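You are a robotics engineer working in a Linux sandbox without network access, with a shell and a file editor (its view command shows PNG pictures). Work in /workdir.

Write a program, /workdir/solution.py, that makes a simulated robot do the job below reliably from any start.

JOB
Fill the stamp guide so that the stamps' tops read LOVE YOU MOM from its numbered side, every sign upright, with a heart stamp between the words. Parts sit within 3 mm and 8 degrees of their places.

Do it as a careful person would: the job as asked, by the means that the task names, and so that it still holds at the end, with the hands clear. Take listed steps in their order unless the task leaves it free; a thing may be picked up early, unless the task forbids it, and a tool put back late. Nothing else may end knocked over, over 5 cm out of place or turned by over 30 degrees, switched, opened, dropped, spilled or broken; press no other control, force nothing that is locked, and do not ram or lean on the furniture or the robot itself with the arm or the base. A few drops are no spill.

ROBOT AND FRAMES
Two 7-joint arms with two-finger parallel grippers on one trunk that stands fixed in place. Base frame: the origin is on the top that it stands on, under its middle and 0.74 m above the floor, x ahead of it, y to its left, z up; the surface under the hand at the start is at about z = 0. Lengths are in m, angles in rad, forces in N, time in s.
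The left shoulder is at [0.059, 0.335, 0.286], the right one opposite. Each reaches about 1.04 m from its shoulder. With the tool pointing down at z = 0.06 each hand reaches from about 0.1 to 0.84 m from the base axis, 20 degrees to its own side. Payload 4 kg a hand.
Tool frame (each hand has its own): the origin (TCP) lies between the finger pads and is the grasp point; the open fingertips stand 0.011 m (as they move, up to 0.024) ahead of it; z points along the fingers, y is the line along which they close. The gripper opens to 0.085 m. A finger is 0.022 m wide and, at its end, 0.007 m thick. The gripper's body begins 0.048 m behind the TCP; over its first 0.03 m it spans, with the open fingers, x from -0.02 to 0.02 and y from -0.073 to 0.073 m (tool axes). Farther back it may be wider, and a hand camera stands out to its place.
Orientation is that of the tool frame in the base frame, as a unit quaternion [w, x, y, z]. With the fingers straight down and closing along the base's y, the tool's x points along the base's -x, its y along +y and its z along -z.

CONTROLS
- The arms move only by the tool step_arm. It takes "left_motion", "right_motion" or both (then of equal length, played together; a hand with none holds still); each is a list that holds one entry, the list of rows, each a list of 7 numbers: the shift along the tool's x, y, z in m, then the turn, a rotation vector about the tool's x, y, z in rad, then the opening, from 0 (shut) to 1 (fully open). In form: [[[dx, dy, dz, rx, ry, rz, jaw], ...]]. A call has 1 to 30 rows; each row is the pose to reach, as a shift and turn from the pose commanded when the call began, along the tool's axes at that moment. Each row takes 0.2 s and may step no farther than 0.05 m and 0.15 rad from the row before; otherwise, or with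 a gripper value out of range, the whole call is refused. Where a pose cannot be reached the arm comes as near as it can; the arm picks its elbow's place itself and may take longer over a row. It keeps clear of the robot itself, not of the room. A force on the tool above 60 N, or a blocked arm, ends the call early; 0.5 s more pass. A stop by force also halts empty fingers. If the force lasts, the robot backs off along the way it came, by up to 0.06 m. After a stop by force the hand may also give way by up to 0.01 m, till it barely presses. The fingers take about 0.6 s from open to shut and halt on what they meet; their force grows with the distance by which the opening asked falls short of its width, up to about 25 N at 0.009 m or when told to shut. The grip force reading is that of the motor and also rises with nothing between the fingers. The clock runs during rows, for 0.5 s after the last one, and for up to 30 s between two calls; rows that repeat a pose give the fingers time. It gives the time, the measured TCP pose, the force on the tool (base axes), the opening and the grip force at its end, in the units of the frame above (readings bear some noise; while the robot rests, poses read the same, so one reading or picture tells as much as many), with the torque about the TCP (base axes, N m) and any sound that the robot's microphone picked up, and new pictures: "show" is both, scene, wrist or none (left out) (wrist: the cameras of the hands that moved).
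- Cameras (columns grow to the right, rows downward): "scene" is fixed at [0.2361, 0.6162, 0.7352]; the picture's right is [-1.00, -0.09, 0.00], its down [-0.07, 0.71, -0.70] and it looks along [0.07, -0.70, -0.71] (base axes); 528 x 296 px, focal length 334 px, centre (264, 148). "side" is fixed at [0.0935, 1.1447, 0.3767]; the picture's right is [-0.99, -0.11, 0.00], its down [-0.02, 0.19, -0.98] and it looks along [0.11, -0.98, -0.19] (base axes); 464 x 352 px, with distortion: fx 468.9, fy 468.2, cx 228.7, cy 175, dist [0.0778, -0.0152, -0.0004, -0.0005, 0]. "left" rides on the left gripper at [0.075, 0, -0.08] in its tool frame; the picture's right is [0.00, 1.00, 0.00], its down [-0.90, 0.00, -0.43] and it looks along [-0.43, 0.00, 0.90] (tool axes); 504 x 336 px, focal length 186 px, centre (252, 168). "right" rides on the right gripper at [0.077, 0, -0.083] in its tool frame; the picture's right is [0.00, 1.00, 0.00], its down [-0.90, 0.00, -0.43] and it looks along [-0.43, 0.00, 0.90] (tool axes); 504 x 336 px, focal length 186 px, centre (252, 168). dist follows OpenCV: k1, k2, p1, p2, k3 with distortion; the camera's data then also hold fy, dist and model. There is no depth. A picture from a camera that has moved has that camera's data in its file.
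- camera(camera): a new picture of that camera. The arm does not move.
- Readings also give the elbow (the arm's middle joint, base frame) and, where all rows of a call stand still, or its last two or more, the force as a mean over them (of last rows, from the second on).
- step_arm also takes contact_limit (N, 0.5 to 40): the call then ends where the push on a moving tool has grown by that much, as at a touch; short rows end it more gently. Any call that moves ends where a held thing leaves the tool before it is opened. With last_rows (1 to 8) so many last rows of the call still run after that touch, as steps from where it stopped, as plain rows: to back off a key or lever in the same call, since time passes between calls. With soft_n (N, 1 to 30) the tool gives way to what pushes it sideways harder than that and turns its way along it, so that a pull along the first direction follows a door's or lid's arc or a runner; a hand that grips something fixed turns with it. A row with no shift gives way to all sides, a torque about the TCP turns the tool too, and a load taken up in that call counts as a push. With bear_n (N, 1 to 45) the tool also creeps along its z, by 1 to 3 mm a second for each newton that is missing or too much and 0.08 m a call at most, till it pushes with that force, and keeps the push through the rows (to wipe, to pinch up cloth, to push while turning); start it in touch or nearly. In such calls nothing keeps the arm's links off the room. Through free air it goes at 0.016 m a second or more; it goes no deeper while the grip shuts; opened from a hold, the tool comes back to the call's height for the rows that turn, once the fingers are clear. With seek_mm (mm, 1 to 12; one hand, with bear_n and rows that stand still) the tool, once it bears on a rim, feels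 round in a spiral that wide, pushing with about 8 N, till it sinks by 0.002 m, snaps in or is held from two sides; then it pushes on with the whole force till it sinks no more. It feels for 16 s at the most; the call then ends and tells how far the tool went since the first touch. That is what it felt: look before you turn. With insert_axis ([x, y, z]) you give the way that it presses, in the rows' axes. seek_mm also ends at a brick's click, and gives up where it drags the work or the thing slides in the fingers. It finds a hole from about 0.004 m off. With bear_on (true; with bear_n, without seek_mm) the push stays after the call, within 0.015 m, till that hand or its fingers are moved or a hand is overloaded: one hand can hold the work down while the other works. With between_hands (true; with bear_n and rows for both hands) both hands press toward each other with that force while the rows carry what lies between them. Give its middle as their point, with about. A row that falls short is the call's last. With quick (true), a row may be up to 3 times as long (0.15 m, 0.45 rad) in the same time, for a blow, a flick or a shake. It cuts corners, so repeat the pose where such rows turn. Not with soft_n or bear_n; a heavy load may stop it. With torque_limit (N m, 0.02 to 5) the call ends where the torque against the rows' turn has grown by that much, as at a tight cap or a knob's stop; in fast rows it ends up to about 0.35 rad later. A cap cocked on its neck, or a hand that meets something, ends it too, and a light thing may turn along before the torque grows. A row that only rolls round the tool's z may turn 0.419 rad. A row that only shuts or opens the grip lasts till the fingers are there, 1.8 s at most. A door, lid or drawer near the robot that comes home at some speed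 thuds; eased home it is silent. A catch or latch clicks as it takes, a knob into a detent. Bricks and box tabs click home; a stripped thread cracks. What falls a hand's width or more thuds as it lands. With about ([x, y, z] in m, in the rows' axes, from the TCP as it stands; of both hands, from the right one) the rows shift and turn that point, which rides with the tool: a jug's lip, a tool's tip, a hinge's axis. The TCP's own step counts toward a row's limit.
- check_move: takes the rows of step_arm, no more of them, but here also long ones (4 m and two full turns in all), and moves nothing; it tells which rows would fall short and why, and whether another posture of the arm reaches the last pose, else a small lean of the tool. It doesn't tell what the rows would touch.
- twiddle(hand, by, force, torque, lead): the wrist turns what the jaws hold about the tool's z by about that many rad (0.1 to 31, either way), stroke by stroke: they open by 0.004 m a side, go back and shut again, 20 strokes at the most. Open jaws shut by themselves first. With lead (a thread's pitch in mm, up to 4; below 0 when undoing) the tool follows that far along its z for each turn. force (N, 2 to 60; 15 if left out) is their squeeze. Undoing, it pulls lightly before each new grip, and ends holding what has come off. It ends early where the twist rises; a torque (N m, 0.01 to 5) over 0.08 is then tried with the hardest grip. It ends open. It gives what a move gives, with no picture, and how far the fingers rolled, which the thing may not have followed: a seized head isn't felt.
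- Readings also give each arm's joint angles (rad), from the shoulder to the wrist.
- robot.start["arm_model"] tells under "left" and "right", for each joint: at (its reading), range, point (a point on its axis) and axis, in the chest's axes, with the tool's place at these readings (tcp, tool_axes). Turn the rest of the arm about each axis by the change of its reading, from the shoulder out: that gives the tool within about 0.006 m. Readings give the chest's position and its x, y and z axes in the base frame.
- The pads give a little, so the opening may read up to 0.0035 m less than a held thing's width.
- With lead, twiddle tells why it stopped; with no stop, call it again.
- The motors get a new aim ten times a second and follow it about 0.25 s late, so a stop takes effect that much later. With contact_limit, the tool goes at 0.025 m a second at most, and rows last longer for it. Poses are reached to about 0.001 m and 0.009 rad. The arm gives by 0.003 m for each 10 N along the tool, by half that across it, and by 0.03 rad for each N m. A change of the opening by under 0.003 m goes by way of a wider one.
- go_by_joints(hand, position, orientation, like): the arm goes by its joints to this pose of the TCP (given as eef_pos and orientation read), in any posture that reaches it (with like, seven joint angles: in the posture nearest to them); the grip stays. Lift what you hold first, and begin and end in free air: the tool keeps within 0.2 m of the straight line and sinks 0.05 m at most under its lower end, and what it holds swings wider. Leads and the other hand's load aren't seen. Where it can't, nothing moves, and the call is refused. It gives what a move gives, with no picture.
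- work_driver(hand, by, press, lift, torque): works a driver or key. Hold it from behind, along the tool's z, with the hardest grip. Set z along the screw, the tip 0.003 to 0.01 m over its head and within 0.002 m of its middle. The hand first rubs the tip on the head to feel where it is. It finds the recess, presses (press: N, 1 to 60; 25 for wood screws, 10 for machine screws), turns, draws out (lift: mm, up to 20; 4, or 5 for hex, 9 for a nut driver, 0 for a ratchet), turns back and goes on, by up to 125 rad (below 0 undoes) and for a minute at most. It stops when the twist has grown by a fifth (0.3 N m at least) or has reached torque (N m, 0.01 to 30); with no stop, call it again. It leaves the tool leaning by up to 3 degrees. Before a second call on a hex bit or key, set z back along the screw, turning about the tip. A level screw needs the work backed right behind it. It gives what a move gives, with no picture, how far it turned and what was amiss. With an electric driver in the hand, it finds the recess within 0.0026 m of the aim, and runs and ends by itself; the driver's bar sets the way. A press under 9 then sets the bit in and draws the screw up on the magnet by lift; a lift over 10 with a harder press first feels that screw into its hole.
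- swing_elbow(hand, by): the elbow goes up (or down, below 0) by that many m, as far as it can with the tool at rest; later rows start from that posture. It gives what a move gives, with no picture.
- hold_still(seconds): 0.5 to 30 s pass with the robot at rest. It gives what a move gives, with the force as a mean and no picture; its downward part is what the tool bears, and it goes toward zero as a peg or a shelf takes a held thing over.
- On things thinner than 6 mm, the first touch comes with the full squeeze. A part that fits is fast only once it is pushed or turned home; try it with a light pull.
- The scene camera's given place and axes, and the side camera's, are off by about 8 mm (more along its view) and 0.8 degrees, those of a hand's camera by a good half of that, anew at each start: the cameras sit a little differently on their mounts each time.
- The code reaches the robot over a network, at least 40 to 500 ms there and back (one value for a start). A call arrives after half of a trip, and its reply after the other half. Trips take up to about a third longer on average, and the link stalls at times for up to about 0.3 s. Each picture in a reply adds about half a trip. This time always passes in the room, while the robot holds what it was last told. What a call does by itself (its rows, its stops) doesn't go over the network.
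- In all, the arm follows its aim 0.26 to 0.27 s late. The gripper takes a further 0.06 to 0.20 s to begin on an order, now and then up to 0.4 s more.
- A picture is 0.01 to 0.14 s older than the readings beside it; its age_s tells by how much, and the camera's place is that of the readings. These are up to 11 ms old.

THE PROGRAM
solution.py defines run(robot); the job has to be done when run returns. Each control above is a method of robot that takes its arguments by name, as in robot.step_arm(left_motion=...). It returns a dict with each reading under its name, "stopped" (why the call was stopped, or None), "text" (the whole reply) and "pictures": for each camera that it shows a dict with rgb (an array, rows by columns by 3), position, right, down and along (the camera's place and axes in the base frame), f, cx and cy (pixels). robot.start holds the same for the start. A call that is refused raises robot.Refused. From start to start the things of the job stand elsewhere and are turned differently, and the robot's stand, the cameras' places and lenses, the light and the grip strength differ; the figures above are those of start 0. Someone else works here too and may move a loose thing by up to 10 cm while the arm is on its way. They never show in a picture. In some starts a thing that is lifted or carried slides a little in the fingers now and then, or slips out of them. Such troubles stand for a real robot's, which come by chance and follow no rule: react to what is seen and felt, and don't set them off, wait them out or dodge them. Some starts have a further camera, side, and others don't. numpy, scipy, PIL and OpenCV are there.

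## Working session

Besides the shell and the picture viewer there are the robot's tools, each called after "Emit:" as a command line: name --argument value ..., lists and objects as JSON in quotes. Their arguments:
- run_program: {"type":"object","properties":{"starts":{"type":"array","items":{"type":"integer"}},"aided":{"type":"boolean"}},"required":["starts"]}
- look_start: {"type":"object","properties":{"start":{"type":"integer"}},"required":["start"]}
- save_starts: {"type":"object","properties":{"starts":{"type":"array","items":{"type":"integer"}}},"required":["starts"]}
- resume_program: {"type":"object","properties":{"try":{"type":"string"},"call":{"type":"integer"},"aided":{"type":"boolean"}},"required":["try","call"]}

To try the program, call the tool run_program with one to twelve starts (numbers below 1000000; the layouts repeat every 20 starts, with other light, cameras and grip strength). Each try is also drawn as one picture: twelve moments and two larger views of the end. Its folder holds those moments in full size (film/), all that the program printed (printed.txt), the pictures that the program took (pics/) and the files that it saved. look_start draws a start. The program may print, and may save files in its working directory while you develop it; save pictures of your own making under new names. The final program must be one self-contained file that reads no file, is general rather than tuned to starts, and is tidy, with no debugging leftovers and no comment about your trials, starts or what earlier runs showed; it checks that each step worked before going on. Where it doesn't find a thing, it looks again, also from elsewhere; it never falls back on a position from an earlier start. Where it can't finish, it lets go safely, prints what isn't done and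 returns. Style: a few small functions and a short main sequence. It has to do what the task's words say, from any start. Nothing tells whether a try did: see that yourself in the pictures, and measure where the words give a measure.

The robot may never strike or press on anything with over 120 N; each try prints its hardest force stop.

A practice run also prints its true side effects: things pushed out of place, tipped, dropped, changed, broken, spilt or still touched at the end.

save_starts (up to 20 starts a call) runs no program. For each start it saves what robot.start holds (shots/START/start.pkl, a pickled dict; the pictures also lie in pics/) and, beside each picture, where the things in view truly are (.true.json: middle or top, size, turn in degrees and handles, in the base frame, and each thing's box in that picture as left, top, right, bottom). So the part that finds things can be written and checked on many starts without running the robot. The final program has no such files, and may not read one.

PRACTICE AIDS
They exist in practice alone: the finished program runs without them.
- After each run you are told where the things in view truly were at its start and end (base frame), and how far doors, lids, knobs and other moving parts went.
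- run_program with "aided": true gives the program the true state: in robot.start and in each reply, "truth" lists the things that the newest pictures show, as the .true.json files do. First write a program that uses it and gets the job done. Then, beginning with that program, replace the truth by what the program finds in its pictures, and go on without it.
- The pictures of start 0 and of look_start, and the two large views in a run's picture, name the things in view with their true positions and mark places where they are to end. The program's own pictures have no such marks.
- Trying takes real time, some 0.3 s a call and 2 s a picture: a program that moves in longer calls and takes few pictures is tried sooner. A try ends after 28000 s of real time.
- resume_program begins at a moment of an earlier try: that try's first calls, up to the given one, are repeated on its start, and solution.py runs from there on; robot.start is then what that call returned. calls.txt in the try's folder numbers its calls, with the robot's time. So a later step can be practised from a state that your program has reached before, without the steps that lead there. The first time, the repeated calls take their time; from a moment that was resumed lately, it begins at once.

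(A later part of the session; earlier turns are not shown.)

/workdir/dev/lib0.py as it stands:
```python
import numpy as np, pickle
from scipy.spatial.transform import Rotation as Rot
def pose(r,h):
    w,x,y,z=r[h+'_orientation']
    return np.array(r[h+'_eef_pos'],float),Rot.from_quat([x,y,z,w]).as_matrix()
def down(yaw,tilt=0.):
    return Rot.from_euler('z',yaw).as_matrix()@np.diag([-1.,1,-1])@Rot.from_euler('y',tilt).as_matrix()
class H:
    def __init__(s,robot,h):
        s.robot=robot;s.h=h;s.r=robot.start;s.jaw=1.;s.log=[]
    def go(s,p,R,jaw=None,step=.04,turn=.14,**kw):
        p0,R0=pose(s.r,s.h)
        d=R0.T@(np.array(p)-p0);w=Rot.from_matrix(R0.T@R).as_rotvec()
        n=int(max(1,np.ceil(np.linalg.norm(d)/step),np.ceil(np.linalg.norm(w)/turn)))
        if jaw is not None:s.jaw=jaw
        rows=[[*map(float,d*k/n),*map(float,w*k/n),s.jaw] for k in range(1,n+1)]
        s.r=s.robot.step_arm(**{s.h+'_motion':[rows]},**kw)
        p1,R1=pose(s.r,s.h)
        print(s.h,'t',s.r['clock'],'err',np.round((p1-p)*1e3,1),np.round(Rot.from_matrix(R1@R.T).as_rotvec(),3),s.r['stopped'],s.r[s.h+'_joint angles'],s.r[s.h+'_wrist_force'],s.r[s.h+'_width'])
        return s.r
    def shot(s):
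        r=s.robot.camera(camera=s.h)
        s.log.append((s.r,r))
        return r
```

```bash
cd /workdir; ls runs/003_start0 runs/003_start0/pics; cut -c1-400 runs/003_start0/printed.txt | head -80; head -8 runs/003_start0/calls.txt | cut -c1-300
```

```text
runs/003_start0:
calls.txt
film
film.png
log.pkl
pics
printed.txt
solution.py

runs/003_start0/pics:
000_left.json
000_left.png
000_right.json
000_right.png
000_scene.json
000_scene.png
000_side.json
000_side.png
004_left.json
004_left.png
008_left.json
008_left.png
012_left.json
012_left.png
016_left.json
016_left.png
019_left.json
019_left.png
023_left.json
023_left.png
026_left.json
026_left.png
030_left.json
030_left.png
033_left.json
033_left.png
037_left.json
037_left.png
041_left.json
041_left.png
044_left.json
044_left.png
048_left.json
048_left.png
/workdir/runs/003_start0 ['Refused', '__class__', '__delattr__', '__dict__', '__dir__', '__doc__', '__eq__', '__firstlineno__', '__format__', '__ge__', '__getattr__', '__getattribute__', '__getstate__', '__gt__', '__hash__', '__init__', '__init_subclass__', '__le__', '__lt__', '__module__', '__ne__', '__new__', '__reduce__', '__reduce_ex__', '__repr__', '__setattr__', '__sizeof__', '__static_attri
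right t 2.4 err [-0.4 -1.9  0.7] [ 0.002 -0.002  0.002] None [-1.194, 0.141, -1.216, 2.0, 0.148, 1.094, 3.056] [-0.8, -0.8, 0.1] 0.085
left t 3.9 err [-1.1  1.9  0.7] [0.    0.002 0.   ] None [-0.23, 0.297, -0.658, 2.126, 0.253, 0.796, 2.557] [-0.6, 0.1, -0.5] 0.0852
left t 4.9 err [ 0.9 -0.9  0.1] [0.    0.    0.002] None [-0.22, 0.304, -0.656, 2.119, 0.258, 0.796, 2.545] [0.5, 0.1, -0.8] 0.0852
left t 6.4 err [-0.2 -0.9 -1.2] [0.    0.004 0.002] None [-0.094, 0.464, -0.534, 2.22, 0.44, 0.56, 2.37] [-1.1, -0.5, 0.7] 0.0852
left t 7.4 err [ 0.7 -0.1  0. ] [ 0.002 -0.006  0.   ] None [-0.093, 0.457, -0.531, 2.225, 0.447, 0.553, 2.363] [0.2, 0.2, 0.1] 0.0852
left t 10.9 err [-0.3 -0.4  0.5] [-0.001 -0.001  0.   ] None [0.117, 0.328, -0.129, 2.379, 0.094, 0.436, 1.246] [0.0, 0.6, -0.1] 0.0852
left t 11.8 err [ 0.5 -0.1  0.1] [-0.001 -0.001 -0.003] None [0.113, 0.332, -0.131, 2.377, 0.096, 0.436, 1.25] [-1.2, -1.4, 0.8] 0.0852
left t 15.3 err [ 0.3  0.5 -1.1] [ 0.     0.002 -0.002] None [-0.147, 0.391, -0.583, 2.182, 0.349, 0.66, 2.463] [-0.6, -1.1, 0.2] 0.0852
left t 16.2 err [ 0.  -0.3  0.2] [0.002 0.004 0.002] None [-0.145, 0.389, -0.585, 2.182, 0.346, 0.663, 2.459] [0.6, -0.7, -0.8] 0.0852
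left t 19.7 err [-1.1  0.5 -0.2] [-0.001 -0.007 -0.003] None [-0.375, 0.834, -1.339, 2.279, 1.073, 0.967, 3.058] [0.2, 1.1, -0.6] 0.0852
left t 20.7 err [ 0.1  0.  -0.3] [-0.001  0.004 -0.003] None [-0.377, 0.852, -1.346, 2.267, 1.07, 0.984, 3.061] [0.8, -0.4, -0.2] 0.0852
left t 24.2 err [2.3 0.5 0.1] [0.006 0.004 0.006] None [0.298, 0.738, -0.939, 1.751, 0.686, 1.026, 1.641] [0.2, -1.4, -0.2] 0.0852
left t 25.1 err [-0.1  0.   0.1] [-0.004 -0.006  0.004] None [0.298, 0.728, -0.941, 1.768, 0.695, 1.005, 1.628] [-0.1, 1.2, 0.4] 0.0852
left t 27.0 err [-1.2 -0.6  0.6] [ 0.     0.002 -0.008] None [0.202, 0.747, -0.878, 1.974, 0.799, 0.813, 1.609] [-0.7, 0.1, 0.1] 0.0852
left t 27.9 err [ 0.9  0.3 -0.1] [0.    0.002 0.   ] None [0.199, 0.749, -0.873, 1.972, 0.799, 0.812, 1.606] [0.0, 0.2, 0.7] 0.0852
left t 29.3 err [ 0.8  2.  -0.8] [0.    0.    0.002] None [0.159, 0.785, -0.871, 1.894, 0.799, 0.855, 1.689] [0.5, -0.7, 0.6] 0.0852
left t 30.3 err [-0.4 -1.1  0.7] [ 0.    -0.004  0.002] None [0.168, 0.784, -0.871, 1.89, 0.798, 0.859, 1.682] [-0.8, -0.5, 0.2] 0.0852
left t 32.1 err [-1.   0.2 -0.2] [0.002 0.    0.002] None [0.435, 0.909, -0.838, 1.578, 0.764, 1.011, 1.635] [0.2, 0.1, -0.1] 0.0852
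left t 33.0 err [ 0.  -0.6  0.2] [0.    0.    0.002] None [0.435, 0.909, -0.838, 1.574, 0.764, 1.012, 1.637] [0.4, -0.1, -0.7] 0.0852
left t 36.6 err [-0.7 -2.   0.1] [-0.003 -0.    -0.006] None [0.232, 0.962, -1.196, 1.929, 1.058, 1.065, 2.812] [0.4, 0.2, 0.8] 0.0852
left t 37.5 err [0.5 0.2 0.3] [-0.003 -0.    -0.006] None [0.225, 0.96, -1.196, 1.932, 1.058, 1.063, 2.813] [0.2, -0.8, -0.2] 0.0852
left t 41.0 err [ 1.5  1.3 -0.7] [0.004 0.004 0.006] None [0.204, 0.745, -0.864, 1.97, 0.792, 0.81, 1.607] [0.2, -0.6, -1.1] 0.0852
left t 42.0 err [-0.7  0.1  0.2] [0.004 0.004 0.004] None [0.208, 0.744, -0.866, 1.972, 0.791, 0.812, 1.606] [-0.5, -0.8, -0.7] 0.0852
left t 45.5 err [ 0.1  0.1 -0.6] [-0.003 -0.006  0.   ] None [0.426, 0.508, -0.443, 2.194, 0.438, 0.518, 0.367] [-0.1, -0.4, -0.7] 0.0852
left t 46.4 err [0.1 0.2 0.4] [-0.003 -0.006 -0.003] None [0.424, 0.504, -0.447, 2.194, 0.436, 0.522, 0.37] [-1.2, 0.0, -0.2] 0.0852
left t 49.9 err [ 0.4 -0.1 -1.5] [-0.002  0.01  -0.002] None [-0.012, 1.126, -1.045, 1.457, 0.581, 1.353, 2.077] [-0.1, -0.4, -0.6] 0.0852
left t 50.9 err [-0.5  0.6 -0.3] [ 0.001 -0.006  0.004] None [-0.012, 1.114, -1.044, 1.473, 0.586, 1.34, 2.063] [0.1, 0.1, -0.4] 0.0852
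taken dict_keys(['stopped', 'text', 'taken', 'truth', 'pictures'])
clock: 50.9
left_eef_pos: [0.3995, 0.0706, 0.0747]
left_orientation: [-0.22, -0.002, 0.975, 0.0]
left_wrist_force: [0.1, 0.1, -0.4]
left_torque: [0.01, -0.01, 0.01]
left_width: 0.0852
left_gripper_force: 0.0
left_joint angles: [-0.012, 1.114, -1.044, 1.473, 0.586, 1.34, 2.063]
left_elbow: [0.4353, 0.3399, 0.4771]
right_eef_pos: [0.3497, -0.3519, 0.2508]
right_orientation: [0.0, 0.0, 1.0, 0.0]
right_wrist_force: [0.0, 0.3, 0.9]
right_torque: [0.02, -0.02, -0.04]
right_width: 0.085
right_gripper_force: 0.1
right_joint angles: [-1.189, 0.143, -1.213, 2.0, 0.15, 1.096, 3.053]
right_elbow: [0.0679, -0.3815, 0.703]
left joints allow a turn about the tool's z of: [1.396, -6.283]
chest position: [-0.0001, 0.0001, 0.2857]
chest axes: [[1.0, 0.0, 0.0], [0.0, 1.0, 0.0], [0.0, 0.0, 1.0]]
[{'name': 'letter stamp', 'centre': [0.38, 0.177, 0.027], 'size': [0.016, 0.016, 0.038], 'yaw': 90.0, 'tilt': 0, 'foot_top_z': [0.008, 0.046]}, {'name': 'letter stamp', 'centre': [0.26, -0.203, 0.027], 'size': [0.016, 0.016, 0.038], 'yaw': -87.0, 'tilt': 0, 'foot_top_z': [0.008, 0.046]}, {'name': 'letter stamp', 'centre': [0.38, 0.287, 0.027], 'size': [0.016, 0.016, 0.038], 'yaw': 83.0, 'tilt': 0,
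1 2.4 s step_arm
2 3.9 s step_arm
3 4.9 s step_arm
4 5.1 s camera
5 6.4 s step_arm
6 7.4 s step_arm
7 7.6 s camera
8 10.9 s step_arm
```

```bash
cd /workdir; cat > dev/mp.py <<'E'
import sys,cv2,numpy as np
out,cols,scale=sys.argv[1],int(sys.argv[2]),float(sys.argv[3])
ims=[]
for f in sys.argv[4:]:
    im=cv2.imread(f); im=cv2.resize(im,(int(504*scale),int(336*scale)),interpolation=cv2.INTER_CUBIC if scale>1 else cv2.INTER_AREA)
    cv2.putText(im,f.split('/')[-1][:-4],(3,im.shape[0]-5),0,.45,(0,255,255),1); ims.append(im)
while len(ims)%cols: ims.append(np.zeros_like(ims[0]))
cv2.imwrite(out,np.vstack([np.hstack(ims[i:i+cols]) for i in range(0,len(ims),cols)]))
E
P=runs/003_start0/pics; python3 dev/mp.py dev/a.png 2 1.7 $P/008_left.png $P/023_left.png $P/026_left.png $P/037_left.png $P/044_left.png $P/048_left.png
```

```text
(no output)
```

View /workdir/dev/a.png

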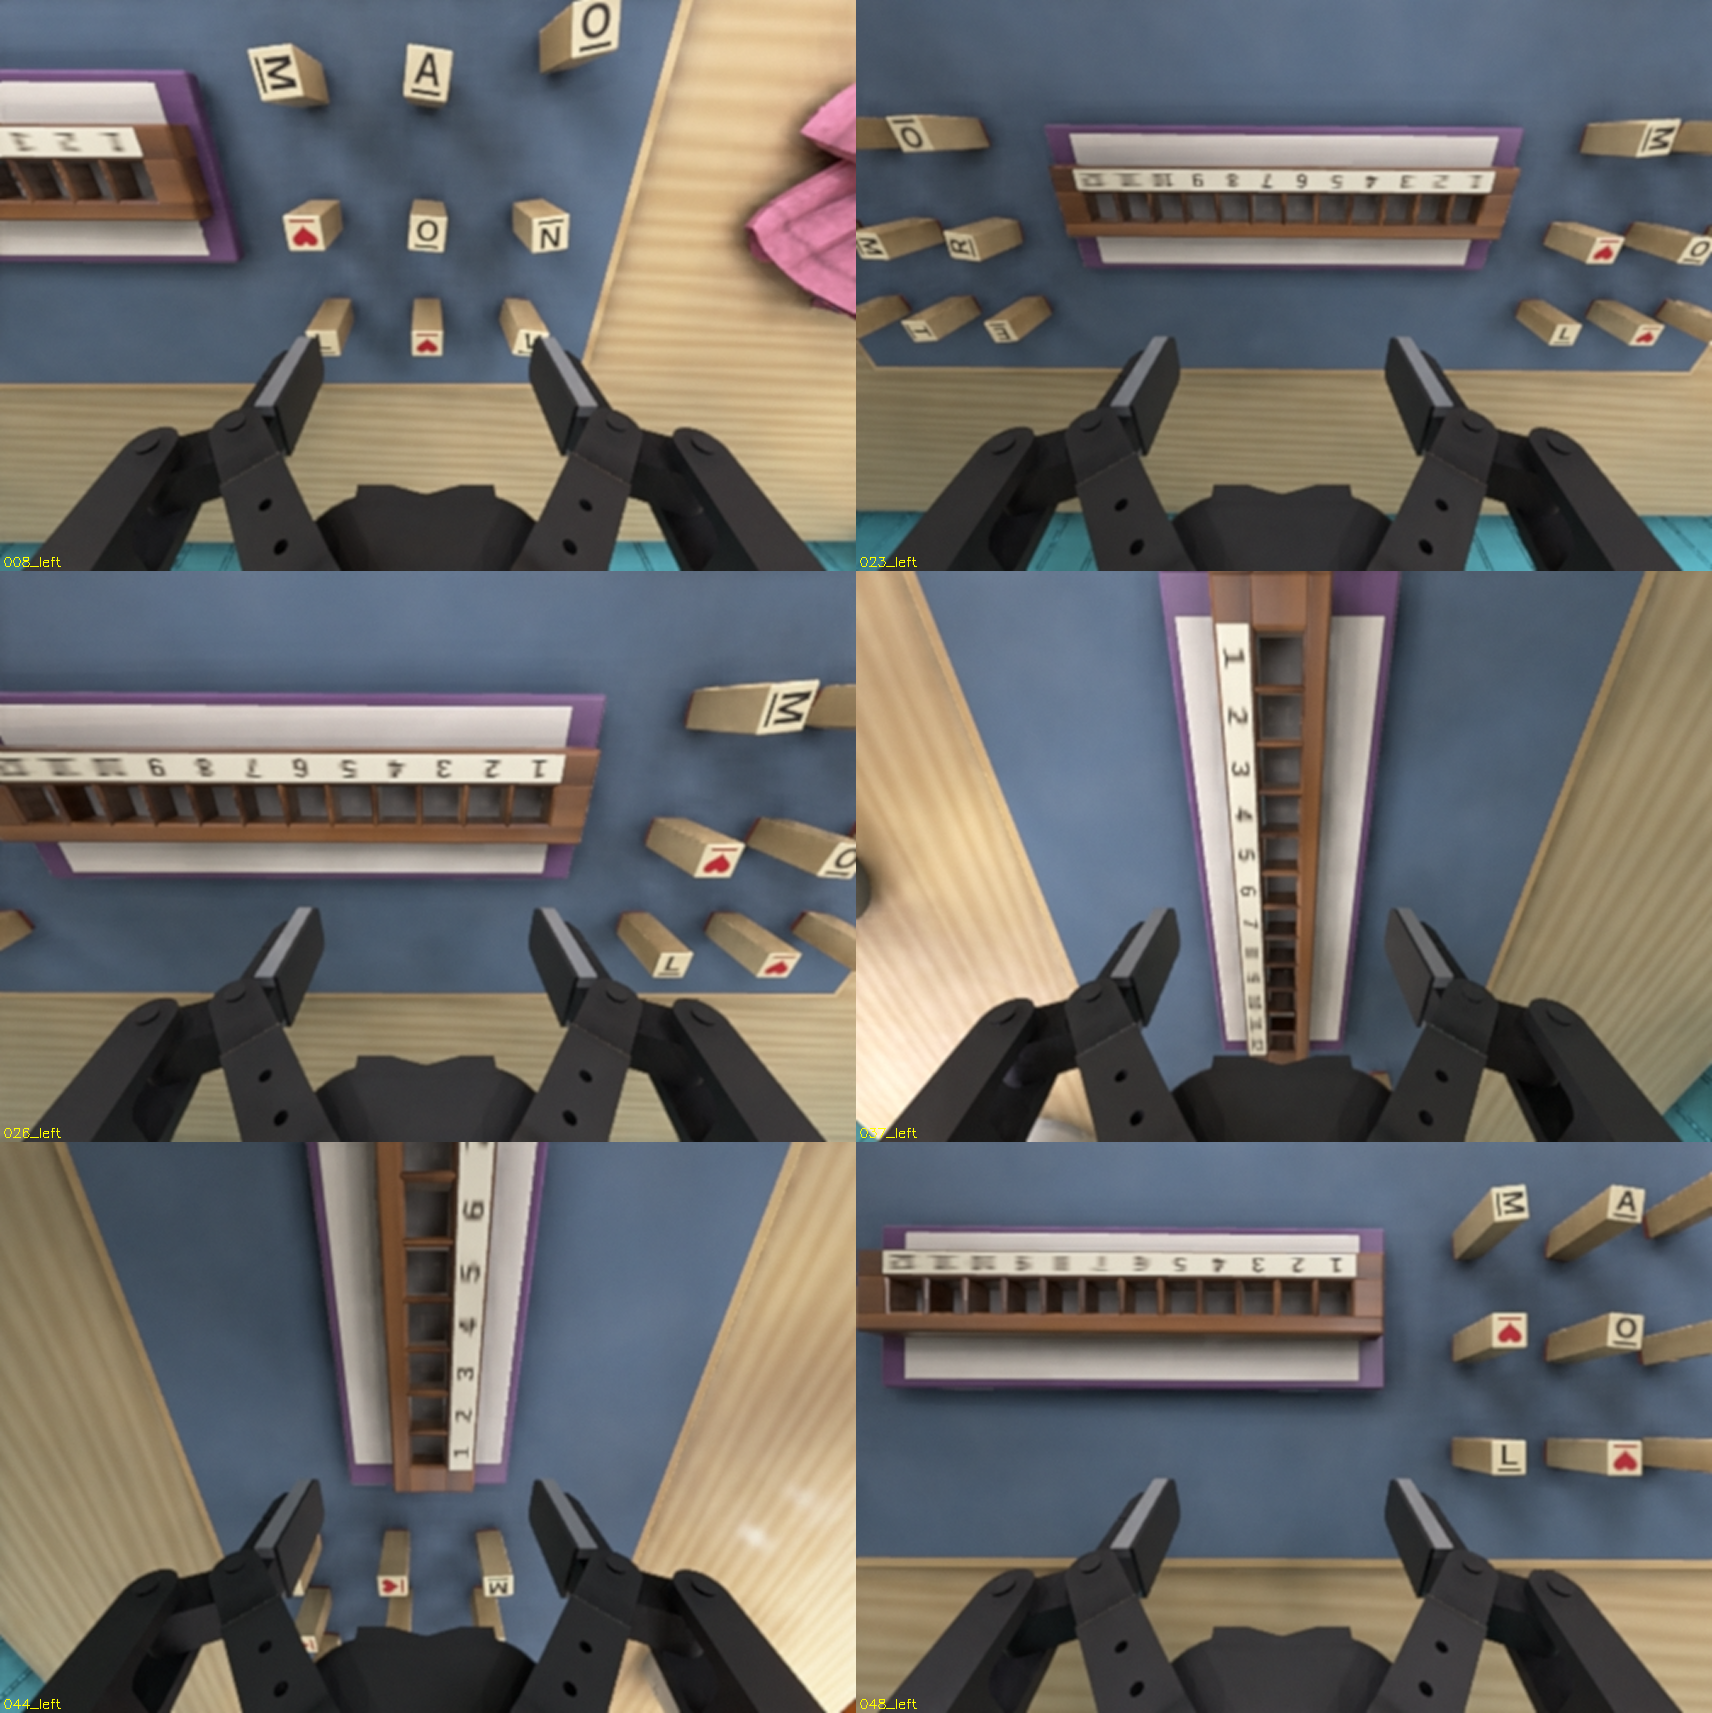

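```bash
cd /workdir; cat > solution.py <<'E'
import sys,os
sys.path.insert(0,'/workdir/dev')
from lib0 import *
def run(robot):
    L=H(robot,'left');R=H(robot,'right')
    c=np.array([t['centre'] for t in robot.start['truth'] if t['size'][0]==.016])
    gx=.3 if c[:,0].mean()<.35 else .35
    gy=-.013+.05*round((c[:,1].max()-.287)/.05)
    print(gx,gy)
    def view(A,tgt,yaw,tilt,z):
        Rm=down(yaw,tilt); a=Rm@np.array([-.43,0,.9]); a=a*.5+np.array([0,0,-.5]); off=Rm@np.array([.077,0,-.083])
        cz=z+off[2]; cam=np.array([*tgt,.046])-a*(cz-.046)/-a[2]
        A.go(cam-off,Rm); A.r=robot.hold_still(seconds=.5); print('  settle',np.round((pose(A.r,A.h)[0]-(cam-off))*1e3,1)); A.shot()
    for A,B,s in ((L,R,1),(R,L,-1)):
        B.go([.38,-s*.36,.25],down(-s*1.57))
        cen=(gx+.03,gy+s*.235)
        for yaw,tilt,z in [(0,0,.16),(0,.45,.1),(1.57,.0,.1),(1.57,.5,.1),(3.14,.1,.1),(4.4,.3,.1),(2.4,-.2,.12),(.8,.45,.075)]:
            view(A,cen,s*yaw,tilt,z)
        for dx in(-.045,.045):
            for dy in (-.03,.04):
                view(A,(cen[0]+dx,cen[1]+dy),s*1.57,.45,.075)
        for dy,yaw,tilt,z in [(.08,1.57,.45,.075),(.08,0,.45,.075),(0,0,.45,.075),(-.08,0,.45,.075),(-.08,1.57,.45,.075),(0,1.57,0,.075),(0,3.14,.2,.075)]:
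            view(A,(gx,gy+s*dy),s*yaw,tilt,z)
        A.go([gx,gy+s*.1,.2],down(s*1.57))
    p0,R0=pose(R.r,'right')
    for p in ([.24,-.33,.05],[.35,-.2,.05]):
        r=robot.check_move(right_motion=[[[*map(float,R0.T@(p-p0)),0,0,0,1]]]); r.pop('truth',0); print(r)
    r=robot.check_move(right_motion=[[[0,0,0,0,0,-3,1]]]); r.pop('truth',0); print(r)
    for j in (0,.2,.4,.6):
        R.go(p0,R0,jaw=j); R.shot()
    pickle.dump(dict(left=L.log,right=R.log,g=(gx,gy)),open('log.pkl','wb'))
E
```

```text
(no output)
```

Emit:
run_program --starts '[2,4,6,9]' --aided true

```text
start 2: the program ran to its end; ended at 156 s after 129 calls; force stops 0; side effects: none; picture: runs/004_start2/film.png
truly, at the start (base frame, m): letter stamp middle [0.43, 0.227, 0.027], turned 90.0 degrees; letter stamp middle [0.31, -0.153, 0.027], turned -87.0 degrees; letter stamp middle [0.43, 0.337, 0.027], turned 83.0 degrees; letter stamp middle [0.43, -0.153, 0.027], turned -84.0 degrees; heart stamp middle [0.378, 0.241, 0.027], turned -50.0 degrees; letter stamp middle [0.43, -0.263, 0.027], turned -174.0 degrees; letter stamp middle [0.31, 0.337, 0.027], turned 100.0 degrees; letter stamp middle [0.31, -0.263, 0.027], turned -6.0 degrees; heart stamp middle [0.43, 0.282, 0.027], turned -90.0 degrees; letter stamp middle [0.37, -0.208, 0.027], turned -3.0 degrees; letter stamp middle [0.37, 0.282, 0.027], turned 85.0 degrees; letter stamp middle [0.298, 0.238, 0.027], turned -177.0 degrees; letter r stamp middle [0.37, -0.153, 0.027], turned 172.0 degrees; letter t stamp middle [0.43, -0.208, 0.027], turned 3.0 degrees; letter d stamp middle [0.31, -0.208, 0.027], turned 89.0 degrees; letter s stamp middle [0.37, -0.263, 0.027], turned -97.0 degrees
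truly, at the end (base frame, m): letter stamp middle [0.43, 0.227, 0.027], turned 90.0 degrees; letter stamp middle [0.31, -0.153, 0.027], turned -87.0 degrees; letter stamp middle [0.43, 0.337, 0.027], turned 83.0 degrees; letter stamp middle [0.43, -0.153, 0.027], turned -84.0 degrees; heart stamp middle [0.378, 0.241, 0.027], turned -50.0 degrees; letter stamp middle [0.43, -0.263, 0.027], turned -174.0 degrees; letter stamp middle [0.31, 0.337, 0.027], turned 100.0 degrees; letter stamp middle [0.31, -0.263, 0.027], turned -6.0 degrees; heart stamp middle [0.43, 0.282, 0.027], turned -90.0 degrees; letter stamp middle [0.37, -0.208, 0.027], turned -3.0 degrees; letter stamp middle [0.37, 0.282, 0.027], turned 85.0 degrees; letter stamp middle [0.298, 0.238, 0.027], turned -177.0 degrees; letter r stamp middle [0.37, -0.153, 0.027], turned 172.0 degrees; stamp guide middle [0.35, 0.037, 0.021], turned -90.0 degrees; letter stamp project board middle [0.35, 0.037, 0.004], turned -90.0 degrees; letter n stamp middle [0.37, 0.337, 0.027], turned -82.0 degrees
.001] None [0.258, 0.539, -0.168, 2.274, -1.141, 0.365, 2.26] [-0.7, 0.8, -0.2] 0.0852
  settle [ 1.1  0.8 -1.3]
right t 127.1 err [-0.1  1.   0. ] [ 0.004 -0.004 -0.001] None [0.49, 0.836, -0.115, 1.496, -0.171, 1.192, 2.651] [0.1, 0.5, -0.2] 0.0852
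  settle [-0.   1.   0.2]
right t 130.2 err [-0.3  0.7 -1.8] [ 0.    -0.002  0.002] None [0.616, 0.929, -0.115, 1.288, -0.199, 1.285, 2.532] [0.6, 0.4, 0.5] 0.0852
  settle [-0.5  0.7 -2.2]
right t 132.7 err [-0.4 -1.3  0.2] [-0.003 -0.002  0.003] None [0.716, 1.042, -0.134, 1.018, -0.201, 1.412, 2.407] [-0.1, 0.8, -0.1] 0.0852
  settle [-0.2 -1.5  0.7]
right t 137.9 err [0.5 2.  0.7] [-0.004  0.007 -0.001] None [0.709, 0.632, -0.079, 1.984, -0.93, 0.346, 1.66] [0.2, 0.4, -0.9] 0.0852
  settle [0.5 1.9 0.8]
right t 140.7 err [ 0.6 -1.2 -0.7] [ 0.003 -0.003 -0.002] None [1.141, 0.627, 0.466, 1.908, -0.424, 0.702, 1.145] [-0.8, 0.1, 0.4] 0.0852
  settle [ 0.9 -1.2 -0.8]
right t 145.0 err [-1.2  0.1  1. ] [ 0.002  0.002 -0.003] None [1.747, 0.773, 0.988, 1.979, -0.773, 0.691, -0.346] [-0.3, 0.5, 0.1] 0.0852
  settle [-1.2  0.2  1.1]
right t 149.4 err [ 0.  -0.8  0. ] [-0.001 -0.001  0.002] None [1.248, 0.361, 0.675, 1.861, -0.262, 1.011, 1.11] [-0.1, 0.7, -0.3] 0.0852
{'stopped': None, 'text': 'right hand would fall short: row 1 (row 1: joint 4 at its end (1 is at the shoulder); short by 0.068 m and 0.0 rad; no clear posture reaches the last pose from here; it does with the tool turned by [0.0, 0.262, 0.0] rad about the base axes)', 'right hand would fall short': 'row 1 (row 1: joint 4 at its end (1 is at the shoulder); short by 0.068 m and 0.0 rad; no clear posture reaches the last pose from here; it does with the tool turned by [0.0, 0.262, 0.0] rad about the base axes)', 'pictures': {}}
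{'stopped': None, 'text': 'every row is in reach', 'every row is in reach': '', 'pictures': {}}
{'stopped': None, 'text': 'every row is in reach', 'every row is in reach': '', 'pictures': {}}
right t 151.2 err [ 0.   0.  -0.4] [-0.003 -0.    -0.003] None [1.25, 0.363, 0.677, 1.859, -0.262, 1.011, 1.108] [-0.6, -0.4, 0.6] 0.0
right t 152.8 err [-0.6  0.7 -0.2] [ 0.    -0.    -0.003] None [1.251, 0.363, 0.675, 1.859, -0.262, 1.011, 1.107] [-0.5, 0.5, 0.2] 0.0167
right t 154.4 err [0.  0.1 0.7] [ 0.006 -0.006 -0.003] None [1.251, 0.354, 0.677, 1.866, -0.26, 1.002, 1.107] [-0.2, -0.2, -0.2] 0.034
right t 155.9 err [ 0.6 -0.6  0. ] [-0.     0.     0.006] None [1.244, 0.361, 0.674, 1.859, -0.26, 1.011, 1.117] [0.7, -0.2, 0.2] 0.0505

start 4: the program ran to its end; ended at 173 s after 129 calls; force stops 0; side effects: none; picture: runs/004_start4/film.png
truly, at the start (base frame, m): letter stamp middle [0.43, 0.177, 0.027], turned 90.0 degrees; letter stamp middle [0.311, -0.185, 0.027], turned -90.0 degrees; letter stamp middle [0.43, 0.287, 0.027], turned 83.0 degrees; letter stamp middle [0.43, -0.203, 0.027], turned -84.0 degrees; heart stamp middle [0.37, 0.177, 0.027], turned -90.0 degrees; letter stamp middle [0.43, -0.313, 0.027], turned -174.0 degrees; letter stamp middle [0.31, 0.287, 0.027], turned 100.0 degrees; letter stamp middle [0.31, -0.313, 0.027], turned -6.0 degrees; heart stamp middle [0.412, 0.251, 0.027], turned -100.0 degrees; letter stamp middle [0.37, -0.258, 0.027], turned -3.0 degrees; letter stamp middle [0.372, 0.244, 0.027], turned -47.0 degrees; letter stamp middle [0.31, 0.177, 0.027], turned 6.0 degrees; letter n stamp middle [0.37, 0.287, 0.027], turned -82.0 degrees; letter a stamp middle [0.31, 0.232, 0.027], turned 83.0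 degrees; letter r stamp middle [0.37, -0.203, 0.027], turned 172.0 degrees; letter t stamp middle [0.43, -0.258, 0.027], turned 3.0 degrees
truly, at the end (base frame, m): letter stamp middle [0.43, 0.177, 0.027], turned 90.0 degrees; letter stamp middle [0.311, -0.185, 0.027], turned -90.0 degrees; letter stamp middle [0.43, 0.287, 0.027], turned 83.0 degrees; letter stamp middle [0.43, -0.203, 0.027], turned -84.0 degrees; heart stamp middle [0.37, 0.177, 0.027], turned -90.0 degrees; letter stamp middle [0.43, -0.313, 0.027], turned -174.0 degrees; letter stamp middle [0.31, 0.287, 0.027], turned 100.0 degrees; letter stamp middle [0.31, -0.313, 0.027], turned -6.0 degrees; heart stamp middle [0.412, 0.251, 0.027], turned -100.0 degrees; letter stamp middle [0.37, -0.258, 0.027], turned -3.0 degrees; letter stamp middle [0.372, 0.244, 0.027], turned -47.0 degrees; letter stamp middle [0.31, 0.177, 0.027], turned 6.0 degrees; letter r stamp middle [0.37, -0.203, 0.027], turned 172.0 degrees; stamp guide middle [0.35, -0.013, 0.021], turned -90.0 degrees; letter stamp project board middle [0.35, -0.013, 0.004], turned -90.0 degrees; letter d stamp middle [0.31, -0.258, 0.027], turned 89.0 degrees
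0.001] None [0.035, 0.525, -0.257, 2.325, -1.031, 0.358, 2.304] [-0.5, 0.4, 0.5] 0.0852
  settle [-0.3 -0.6 -0.1]
right t 140.3 err [ 0.8  0.6 -0.3] [ 0.001 -0.002  0.004] None [0.354, 0.806, -0.201, 1.583, -0.08, 1.155, 2.669] [0.2, 0.0, 0.1] 0.0852
  settle [ 0.7  0.5 -0.1]
right t 143.2 err [-0.1  0.3 -0.3] [-0.006 -0.     0.001] None [0.494, 0.88, -0.202, 1.412, -0.113, 1.229, 2.546] [0.2, 0.0, 0.4] 0.0852
  settle [-0.2  0.  -0.2]
right t 146.3 err [-0.4  0.7 -0.9] [-0.004  0.002  0.001] None [0.607, 0.977, -0.225, 1.189, -0.122, 1.323, 2.428] [-0.5, 0.7, 0.6] 0.0852
  settle [ 0.1  0.2 -0.2]
right t 151.1 err [-0.4 -0.7  0.1] [ 0.002  0.003 -0.006] None [0.489, 0.602, -0.237, 2.101, -0.932, 0.271, 1.782] [-1.5, 0.4, -0.1] 0.0852
  settle [-0.4 -0.4  0. ]
right t 154.4 err [ 0.2 -0.3  1.2] [ 0.003 -0.006 -0.001] None [1.047, 0.562, 0.431, 2.023, -0.387, 0.628, 1.211] [0.1, -0.1, 0.4] 0.0852
  settle [-0.  -0.4  1.1]
right t 159.2 err [-0.1  0.2 -1.2] [-0.002 -0.004  0.   ] None [1.703, 0.698, 0.962, 2.122, -0.782, 0.576, -0.239] [-0.9, -1.0, 0.7] 0.0852
  settle [ 0.1  0.6 -1.3]
right t 164.0 err [ 1.1 -0.5  0.7] [0.001 0.001 0.001] None [1.166, 0.288, 0.672, 1.951, -0.218, 0.974, 1.182] [0.0, 0.0, 0.3] 0.0852
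{'stopped': None, 'text': 'right hand would fall short: row 1 (row 1: joint 4 at its end (1 is at the shoulder); short by 0.059 m and 0.0 rad; no clear posture reaches the last pose from here; it does with the tool turned by [0.0, 0.262, 0.0] rad about the base axes)', 'right hand would fall short': 'row 1 (row 1: joint 4 at its end (1 is at the shoulder); short by 0.059 m and 0.0 rad; no clear posture reaches the last pose from here; it does with the tool turned by [0.0, 0.262, 0.0] rad about the base axes)', 'pictures': {}}
{'stopped': None, 'text': 'every row is in reach', 'every row is in reach': '', 'pictures': {}}
{'stopped': None, 'text': 'every row is in reach', 'every row is in reach': '', 'pictures': {}}
right t 166.7 err [ 0.  -0.1 -0.5] [-0.001  0.001 -0.004] None [1.168, 0.29, 0.674, 1.951, -0.22, 0.974, 1.178] [0.7, 0.4, -0.3] 0.0
right t 168.6 err [ 0.1 -0.1  0.5] [ 0.    -0.     0.006] None [1.166, 0.288, 0.672, 1.95, -0.216, 0.977, 1.185] [-0.2, 0.1, 0.1] 0.0171
right t 170.4 err [-0.1  0.1 -0.8] [-0.001  0.001 -0.003] None [1.166, 0.29, 0.672, 1.951, -0.218, 0.974, 1.178] [0.1, 0.3, 0.2] 0.0341
right t 172.3 err [0.1 0.  0.3] [-0.     0.    -0.003] None [1.168, 0.288, 0.672, 1.95, -0.218, 0.977, 1.176] [0.2, -0.4, -0.2] 0.0507

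start 6: the program ran to its end; ended at 176 s after 129 calls; force stops 0; side effects: none; picture: runs/004_start6/film.png
truly, at the start (base frame, m): letter stamp middle [0.43, 0.177, 0.027], turned 90.0 degrees; letter stamp middle [0.31, -0.203, 0.027], turned -87.0 degrees; letter stamp middle [0.43, 0.287, 0.027], turned 83.0 degrees; letter stamp middle [0.43, -0.203, 0.027], turned -84.0 degrees; heart stamp middle [0.37, 0.177, 0.027], turned -90.0 degrees; letter stamp middle [0.43, -0.313, 0.027], turned -174.0 degrees; letter stamp middle [0.31, 0.287, 0.027], turned 100.0 degrees; letter stamp middle [0.31, -0.313, 0.027], turned -6.0 degrees; heart stamp middle [0.43, 0.232, 0.027], turned -90.0 degrees; letter stamp middle [0.37, -0.258, 0.027], turned -3.0 degrees; letter stamp middle [0.38, 0.244, 0.027], turned -38.0 degrees; letter stamp middle [0.31, 0.177, 0.027], turned 6.0 degrees; letter t stamp middle [0.43, -0.258, 0.027], turned 3.0 degrees; letter r stamp middle [0.37, -0.203, 0.027], turned 172.0 degrees; letter s stamp middle [0.37, -0.313, 0.027], turned -97.0 degrees; letter n stamp middle [0.37, 0.287, 0.027], turned -82.0 degrees
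truly, at the end (base frame, m): letter stamp middle [0.43, 0.177, 0.027], turned 90.0 degrees; letter stamp middle [0.31, -0.203, 0.027], turned -87.0 degrees; letter stamp middle [0.43, 0.287, 0.027], turned 83.0 degrees; letter stamp middle [0.43, -0.203, 0.027], turned -84.0 degrees; heart stamp middle [0.37, 0.177, 0.027], turned -90.0 degrees; letter stamp middle [0.43, -0.313, 0.027], turned -174.0 degrees; letter stamp middle [0.31, 0.287, 0.027], turned 100.0 degrees; letter stamp middle [0.31, -0.313, 0.027], turned -6.0 degrees; heart stamp middle [0.43, 0.232, 0.027], turned -90.0 degrees; letter stamp middle [0.37, -0.258, 0.027], turned -3.0 degrees; letter stamp middle [0.38, 0.244, 0.027], turned -38.0 degrees; letter stamp middle [0.31, 0.177, 0.027], turned 6.0 degrees; letter r stamp middle [0.37, -0.203, 0.027], turned 172.0 degrees; stamp guide middle [0.35, -0.013, 0.021], turned -90.0 degrees; letter stamp project board middle [0.35, -0.013, 0.004], turned -90.0 degrees; letter d stamp middle [0.31, -0.258, 0.027], turned 89.0 degrees
[ 0.001 -0.005 -0.005] None [-0.059, 0.545, -0.387, 2.328, -0.948, 0.29, 2.217] [-0.7, 0.3, 0.9] 0.085
  settle [0.1 0.3 0. ]
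right t 142.2 err [ 1.4 -0.5  0.2] [-0.005 -0.     0.007] None [0.293, 0.824, -0.309, 1.576, 0.003, 1.159, 2.594] [0.8, 0.7, 0.1] 0.085
  settle [ 0.9 -0.5  0. ]
right t 145.5 err [-0.2  0.1 -0.5] [ 0.001 -0.002  0.004] None [0.431, 0.892, -0.314, 1.417, -0.035, 1.215, 2.487] [0.6, -1.0, -0.2] 0.085
  settle [ 0.1 -0.2 -0.2]
right t 148.6 err [-0.1  0.6 -0.1] [ 0.001  0.008 -0.006] None [0.567, 0.99, -0.302, 1.183, -0.068, 1.323, 2.384] [1.1, -0.1, -0.5] 0.085
  settle [ 0.8 -0.2  0.7]
right t 153.5 err [-1.4  0.5 -0.7] [ 0.001  0.001 -0.005] None [0.435, 0.616, -0.321, 2.101, -0.808, 0.227, 1.663] [-0.4, 0.5, -0.1] 0.085
  settle [-1.4  0.7 -0.9]
right t 157.0 err [ 2.5 -0.6  0.6] [0.    0.    0.002] None [0.97, 0.555, 0.33, 2.011, -0.298, 0.621, 1.129] [-0.1, 0.0, 1.1] 0.085
  settle [ 2.1 -0.7  0.2]
right t 162.1 err [-0.7 -0.1  0.3] [ 0.    -0.006 -0.002] None [1.653, 0.653, 0.871, 2.122, -0.677, 0.527, -0.342] [-0.2, -0.1, -0.4] 0.085
  settle [-0.8 -0.   0.5]
right t 167.1 err [0.6 0.4 0.1] [-0.     0.003 -0.004] None [1.105, 0.279, 0.586, 1.95, -0.188, 0.967, 1.14] [0.2, 0.7, 0.6] 0.085
{'stopped': None, 'text': 'right hand would fall short: row 1 (row 1: joint 4 at its end (1 is at the shoulder); short by 0.061 m and 0.0 rad; no clear posture reaches the last pose from here; it does with the tool turned by [0.0, 0.262, 0.0] rad about the base axes)', 'right hand would fall short': 'row 1 (row 1: joint 4 at its end (1 is at the shoulder); short by 0.061 m and 0.0 rad; no clear posture reaches the last pose from here; it does with the tool turned by [0.0, 0.262, 0.0] rad about the base axes)', 'pictures': {}}
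{'stopped': None, 'text': 'every row is in reach', 'every row is in reach': '', 'pictures': {}}
{'stopped': None, 'text': 'every row is in reach', 'every row is in reach': '', 'pictures': {}}
right t 169.7 err [-0.7  0.  -0.4] [-0.004 -0.001  0.003] None [1.11, 0.281, 0.586, 1.95, -0.183, 0.969, 1.134] [0.1, -0.9, -0.2] 0.0
right t 171.7 err [ 0.5 -0.1 -0.5] [ 0.004 -0.001  0.003] None [1.1, 0.279, 0.585, 1.951, -0.192, 0.965, 1.147] [-0.4, -0.1, 0.2] 0.017
right t 173.7 err [0.2 0.  0.4] [ 0.004 -0.001  0.003] None [1.101, 0.278, 0.585, 1.95, -0.19, 0.969, 1.145] [0.3, -0.1, -0.3] 0.034
right t 175.6 err [-1.  -0.3  0.7] [-0.004 -0.001 -0.006] None [1.11, 0.279, 0.586, 1.948, -0.182, 0.97, 1.124] [-0.1, 0.2, 0.5] 0.0508

start 9: the program ran to its end; ended at 136 s after 129 calls; force stops 0; side effects: none; picture: runs/004_start9/film.png
truly, at the start (base frame, m): letter stamp middle [0.38, 0.177, 0.027], turned 90.0 degrees; letter stamp middle [0.26, -0.203, 0.027], turned -87.0 degrees; letter stamp middle [0.38, 0.287, 0.027], turned 83.0 degrees; letter stamp middle [0.38, -0.203, 0.027], turned -84.0 degrees; heart stamp middle [0.32, 0.177, 0.027], turned -90.0 degrees; letter stamp middle [0.38, -0.313, 0.027], turned -174.0 degrees; letter stamp middle [0.26, 0.287, 0.027], turned 100.0 degrees; letter stamp middle [0.26, -0.313, 0.027], turned -6.0 degrees; heart stamp middle [0.38, 0.232, 0.027], turned -90.0 degrees; letter stamp middle [0.312, -0.267, 0.027], turned 88.0 degrees; letter stamp middle [0.33, 0.238, 0.027], turned 119.0 degrees; letter stamp middle [0.252, 0.165, 0.027], turned 61.0 degrees; letter t stamp middle [0.38, -0.258, 0.027], turned 3.0 degrees; letter n stamp middle [0.32, 0.287, 0.027], turned -82.0 degrees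; letter a stamp middle [0.26, 0.232, 0.027], turned 83.0 degrees; letter r stamp middle [0.32, -0.203, 0.027], turned 172.0 degrees
truly, at the end (base frame, m): letter stamp middle [0.38, 0.177, 0.027], turned 90.0 degrees; letter stamp middle [0.26, -0.203, 0.027], turned -87.0 degrees; letter stamp middle [0.38, 0.287, 0.027], turned 83.0 degrees; letter stamp middle [0.38, -0.203, 0.027], turned -84.0 degrees; heart stamp middle [0.32, 0.177, 0.027], turned -90.0 degrees; letter stamp middle [0.38, -0.313, 0.027], turned -174.0 degrees; letter stamp middle [0.26, 0.287, 0.027], turned 100.0 degrees; letter stamp middle [0.26, -0.313, 0.027], turned -6.0 degrees; heart stamp middle [0.38, 0.232, 0.027], turned -90.0 degrees; letter stamp middle [0.312, -0.267, 0.027], turned 88.0 degrees; letter stamp middle [0.33, 0.238, 0.027], turned 119.0 degrees; letter stamp middle [0.252, 0.165, 0.027], turned 61.0 degrees; letter r stamp middle [0.32, -0.203, 0.027], turned 172.0 degrees; stamp guide middle [0.3, -0.013, 0.021], turned -90.0 degrees; letter stamp project board middle [0.3, -0.013, 0.004], turned -90.0 degrees; letter d stamp middle [0.26, -0.258, 0.027], turned 89.0 degrees
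4 -0.    -0.005] None [-0.305, 0.618, -0.791, 2.457, 0.127, 0.058, 1.091] [0.0, -0.6, -0.5] 0.0853
  settle [ 1.1 -0.9  0. ]
right t 109.3 err [-0.3  0.6 -1. ] [0.001 0.004 0.004] None [-0.065, 1.033, -1.047, 1.728, 0.557, 1.183, 1.993] [0.3, -0.1, -0.4] 0.0853
  settle [-0.   0.5 -0.5]
right t 112.2 err [ 0.6 -0.6  0.5] [0.    0.002 0.   ] None [0.122, 1.077, -1.03, 1.56, 0.531, 1.223, 1.929] [-1.3, -0.4, 0.3] 0.0853
  settle [ 0.5 -0.5  0.5]
right t 114.5 err [0.6 0.8 0.2] [-0.004  0.002  0.001] None [0.312, 1.138, -1.005, 1.339, 0.511, 1.299, 1.892] [0.5, 0.2, 0.0] 0.0853
  settle [ 0.3  0.3 -0.1]
right t 119.3 err [-1.4  1.5 -0.7] [ 0.004 -0.001  0.002] None [0.346, 0.632, -0.571, 2.215, 0.103, 0.049, 0.702] [0.6, -0.8, 0.1] 0.0853
  settle [-1.3  1.5 -0.6]
right t 121.8 err [ 0.7 -0.6  1.2] [-0.003 -0.003 -0.006] None [0.67, 0.506, -0.218, 2.114, 0.211, 0.541, 0.524] [0.5, -0.4, -0.3] 0.0853
  settle [ 0.6 -0.6  0.9]
right t 125.9 err [-1.1  0.5  0.4] [ 0.004 -0.     0.001] None [1.52, 0.515, 0.475, 2.183, -0.127, 0.398, -0.993] [0.1, -0.5, 0.1] 0.0853
  settle [-1.1  0.3  0.1]
right t 130.0 err [-0.5  0.6  0.4] [-0.003 -0.006 -0.001] None [0.75, 0.173, 0.017, 2.047, 0.002, 0.918, 0.834] [0.3, 0.5, -0.5] 0.0853
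{'stopped': None, 'text': 'right hand would fall short: row 1 (row 1: joint 4 at its end (1 is at the shoulder); short by 0.07 m and 0.0 rad; no clear posture reaches the last pose from here; it does with the tool turned by [0.0, 0.262, 0.0] rad about the base axes)', 'right hand would fall short': 'row 1 (row 1: joint 4 at its end (1 is at the shoulder); short by 0.07 m and 0.0 rad; no clear posture reaches the last pose from here; it does with the tool turned by [0.0, 0.262, 0.0] rad about the base axes)', 'pictures': {}}
{'stopped': None, 'text': 'every row is in reach', 'every row is in reach': '', 'pictures': {}}
{'stopped': None, 'text': 'every row is in reach', 'every row is in reach': '', 'pictures': {}}
right t 131.7 err [ 0.9  0.  -0.7] [-0.001  0.001 -0.001] None [0.75, 0.176, 0.017, 2.046, 0.002, 0.918, 0.834] [1.5, -0.2, 0.1] 0.0
right t 133.2 err [ 0.1 -0.1  0.5] [-0.001  0.001 -0.001] None [0.752, 0.173, 0.016, 2.046, 0.002, 0.922, 0.833] [-0.8, -0.6, -0.6] 0.0168
right t 134.5 err [-0.1 -0.6 -0.7] [-0.001  0.001 -0.001] None [0.75, 0.175, 0.016, 2.049, 0.002, 0.916, 0.833] [0.6, 0.8, -0.5] 0.034
right t 135.9 err [-0.1  0.5  0.6] [0.004 0.001 0.003] None [0.747, 0.171, 0.014, 2.047, -0.002, 0.918, 0.843] [-0.2, 0.1, -0.6] 0.051
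```

```bash
cd /workdir; ls runs; cut -c1-600 runs/*_start2/printed.txt | tail -52
```

```text
002_start0
003_start0
004_start2
004_start4
004_start6
004_start9
left t 66.5 err [ 0.2 -0.3  1.5] [ 0.001  0.001 -0.005] None [0.864, 0.525, 0.236, 2.059, -0.215, 0.583, 1.098] [-0.1, -0.6, -0.3] 0.0853
  settle [ 0.1 -0.1  1.2]
left t 70.8 err [-0.7  1.3 -0.2] [-0.002  0.002  0.005] None [1.576, 0.595, 0.799, 2.187, -0.623, 0.457, -0.347] [0.2, 0.6, -0.1] 0.0853
  settle [-0.2  0.8 -0.3]
left t 75.2 err [-0.2  0.2  0.4] [ 0.003 -0.    -0.002] None [1.0, 0.237, 0.506, 1.99, -0.14, 0.948, 1.15] [0.3, -0.8, -0.4] 0.0853
left t 77.8 err [ 0.  -1.9 -0.7] [-0.004 -0.001  0.006] None [0.534, 0.105, 0.696, 1.97, -0.079, 1.091, 1.763] [0.0, -0.8, 0.7] 0.0853
right t 80.9 err [-0.5 -0.7 -2.2] [-0.008  0.002 -0.002] None [-0.035, 0.41, -0.524, 1.948, 0.274, 0.859, 2.505] [-0.2, 0.2, -0.7] 0.0852
  settle [-0.4 -1.  -2.1]
right t 83.6 err [0.3 1.2 0.4] [ 0.006 -0.     0.007] None [-0.045, 0.805, -0.515, 1.597, 0.197, 1.246, 2.637] [-0.3, 1.0, 0.7] 0.0852
  settle [0.1 1.2 0.5]
right t 88.0 err [0.1 0.6 0.1] [ 0.    -0.003 -0.004] None [0.239, 0.394, -0.03, 2.178, 0.024, 0.567, 1.281] [-0.4, 0.5, 0.0] 0.0852
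  settle [-0.4  0.1  0.5]
right t 90.8 err [0.6 0.  0. ] [-0.009 -0.003  0.001] None [-0.517, 0.539, -0.492, 2.225, -0.504, 0.525, 2.105] [-0.1, 0.1, 0.0] 0.0852
  settle [ 0.4 -0.1 -0.2]
right t 95.3 err [ 0.3 -1.5  0.3] [ 0.006 -0.    -0.007] None [1.131, 0.393, 0.84, 2.36, -0.588, 0.485, 0.173] [-0.1, -0.3, -0.6] 0.0852
  settle [ 0.2 -1.7  0.1]
right t 99.2 err [ 0.8  1.2 -0.3] [-0.006 -0.001  0.004] None [1.555, 0.888, 1.323, 2.065, -0.702, 0.937, -1.145] [-1.0, 0.6, 0.5] 0.0852
  settle [ 0.6  1.3 -0.3]
right t 104.2 err [-0.7 -0.4 -0.6] [ 0.002  0.001 -0.002] None [0.929, 0.475, 0.712, 2.091, -0.274, 0.881, 0.689] [-0.5, -0.4, 0.2] 0.0852
  settle [-0.6 -0.2 -0.7]
right t 108.8 err [ 0.   0.6 -0.1] [0.001 0.    0.003] None [0.044, 0.674, 0.026, 1.878, -0.419, 0.955, 2.632] [0.3, -0.7, 0.5] 0.0852
  settle [ 0.   0.6 -0.1]
right t 112.0 err [-1.9 -0.1 -0.1] [0.004 0.002 0.003] None [-0.225, 0.492, 0.024, 2.384, -0.908, 0.585, 2.667] [-0.4, -0.2, -0.2] 0.0852
  settle [-1.6 -0.2  0.1]
right t 114.5 err [ 1.   1.4 -2.1] [ 0.002  0.001 -0.   ] None [-0.066, 0.499, -0.103, 2.398, -1.07, 0.463, 2.566] [0.6, -0.5, -1.0] 0.0852
  settle [ 1.   1.2 -2.2]
right t 117.3 err [ 0.1 -2.9  2.2] [ 0.004  0.003 -0.   ] None [-0.127, 0.583, 0.089, 2.098, -0.787, 0.73, 2.442] [0.1, -0.6, -1.3] 0.0852
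  settle [ 0.1 -2.4  2.6]
right t 119.8 err [ 0.1 -0.1  1.3] [-0.011 -0.    -0.001] None [0.031, 0.572, 0.023, 2.121, -0.846, 0.621, 2.299] [-0.2, 0.4, 0.0] 0.0852
  settle [ 0.2 -0.4  1.4]
right t 122.7 err [ 0.8  1.  -1.2] [-0.001  0.004 -0.001] None [0.258, 0.539, -0.168, 2.274, -1.141, 0.365, 2.26] [-0.7, 0.8, -0.2] 0.0852
  settle [ 1.1  0.8 -1.3]
right t 127.1 err [-0.1  1.   0. ] [ 0.004 -0.004 -0.001] None [0.49, 0.836, -0.115, 1.496, -0.171, 1.192, 2.651] [0.1, 0.5, -0.2] 0.0852
  settle [-0.   1.   0.2]
right t 130.2 err [-0.3  0.7 -1.8] [ 0.    -0.002  0.002] None [0.616, 0.929, -0.115, 1.288, -0.199, 1.285, 2.532] [0.6, 0.4, 0.5] 0.0852
  settle [-0.5  0.7 -2.2]
right t 132.7 err [-0.4 -1.3  0.2] [-0.003 -0.002  0.003] None [0.716, 1.042, -0.134, 1.018, -0.201, 1.412, 2.407] [-0.1, 0.8, -0.1] 0.0852
  settle [-0.2 -1.5  0.7]
right t 137.9 err [0.5 2.  0.7] [-0.004  0.007 -0.001] None [0.709, 0.632, -0.079, 1.984, -0.93, 0.346, 1.66] [0.2, 0.4, -0.9] 0.0852
  settle [0.5 1.9 0.8]
right t 140.7 err [ 0.6 -1.2 -0.7] [ 0.003 -0.003 -0.002] None [1.141, 0.627, 0.466, 1.908, -0.424, 0.702, 1.145] [-0.8, 0.1, 0.4] 0.0852
  settle [ 0.9 -1.2 -0.8]
right t 145.0 err [-1.2  0.1  1. ] [ 0.002  0.002 -0.003] None [1.747, 0.773, 0.988, 1.979, -0.773, 0.691, -0.346] [-0.3, 0.5, 0.1] 0.0852
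  settle [-1.2  0.2  1.1]
right t 149.4 err [ 0.  -0.8  0. ] [-0.001 -0.001  0.002] None [1.248, 0.361, 0.675, 1.861, -0.262, 1.011, 1.11] [-0.1, 0.7, -0.3] 0.0852
{'stopped': None, 'text': 'right hand would fall short: row 1 (row 1: joint 4 at its end (1 is at the shoulder); short by 0.068 m and 0.0 rad; no clear posture reaches the last pose from here; it does with the tool turned by [0.0, 0.262, 0.0] rad about the base axes)', 'right hand would fall short': 'row 1 (row 1: joint 4 at its end (1 is at the shoulder); short by 0.068 m and 0.0 rad; no clear posture reaches the last pose from here; it does with the tool turned by [0.0, 0.262, 0.0] rad about the base axes)', 'pictures': {}}
{'stopped': None, 'text': 'every row is in reach', 'every row is in reach': '', 'pictures': {}}
{'stopped': None, 'text': 'every row is in reach', 'every row is in reach': '', 'pictures': {}}
right t 151.2 err [ 0.   0.  -0.4] [-0.003 -0.    -0.003] None [1.25, 0.363, 0.677, 1.859, -0.262, 1.011, 1.108] [-0.6, -0.4, 0.6] 0.0
right t 152.8 err [-0.6  0.7 -0.2] [ 0.    -0.    -0.003] None [1.251, 0.363, 0.675, 1.859, -0.262, 1.011, 1.107] [-0.5, 0.5, 0.2] 0.0167
right t 154.4 err [0.  0.1 0.7] [ 0.006 -0.006 -0.003] None [1.251, 0.354, 0.677, 1.866, -0.26, 1.002, 1.107] [-0.2, -0.2, -0.2] 0.034
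right t 155.9 err [ 0.6 -0.6  0. ] [-0.     0.     0.006] None [1.244, 0.361, 0.674, 1.859, -0.26, 1.011, 1.117] [0.7, -0.2, 0.2] 0.0505
```

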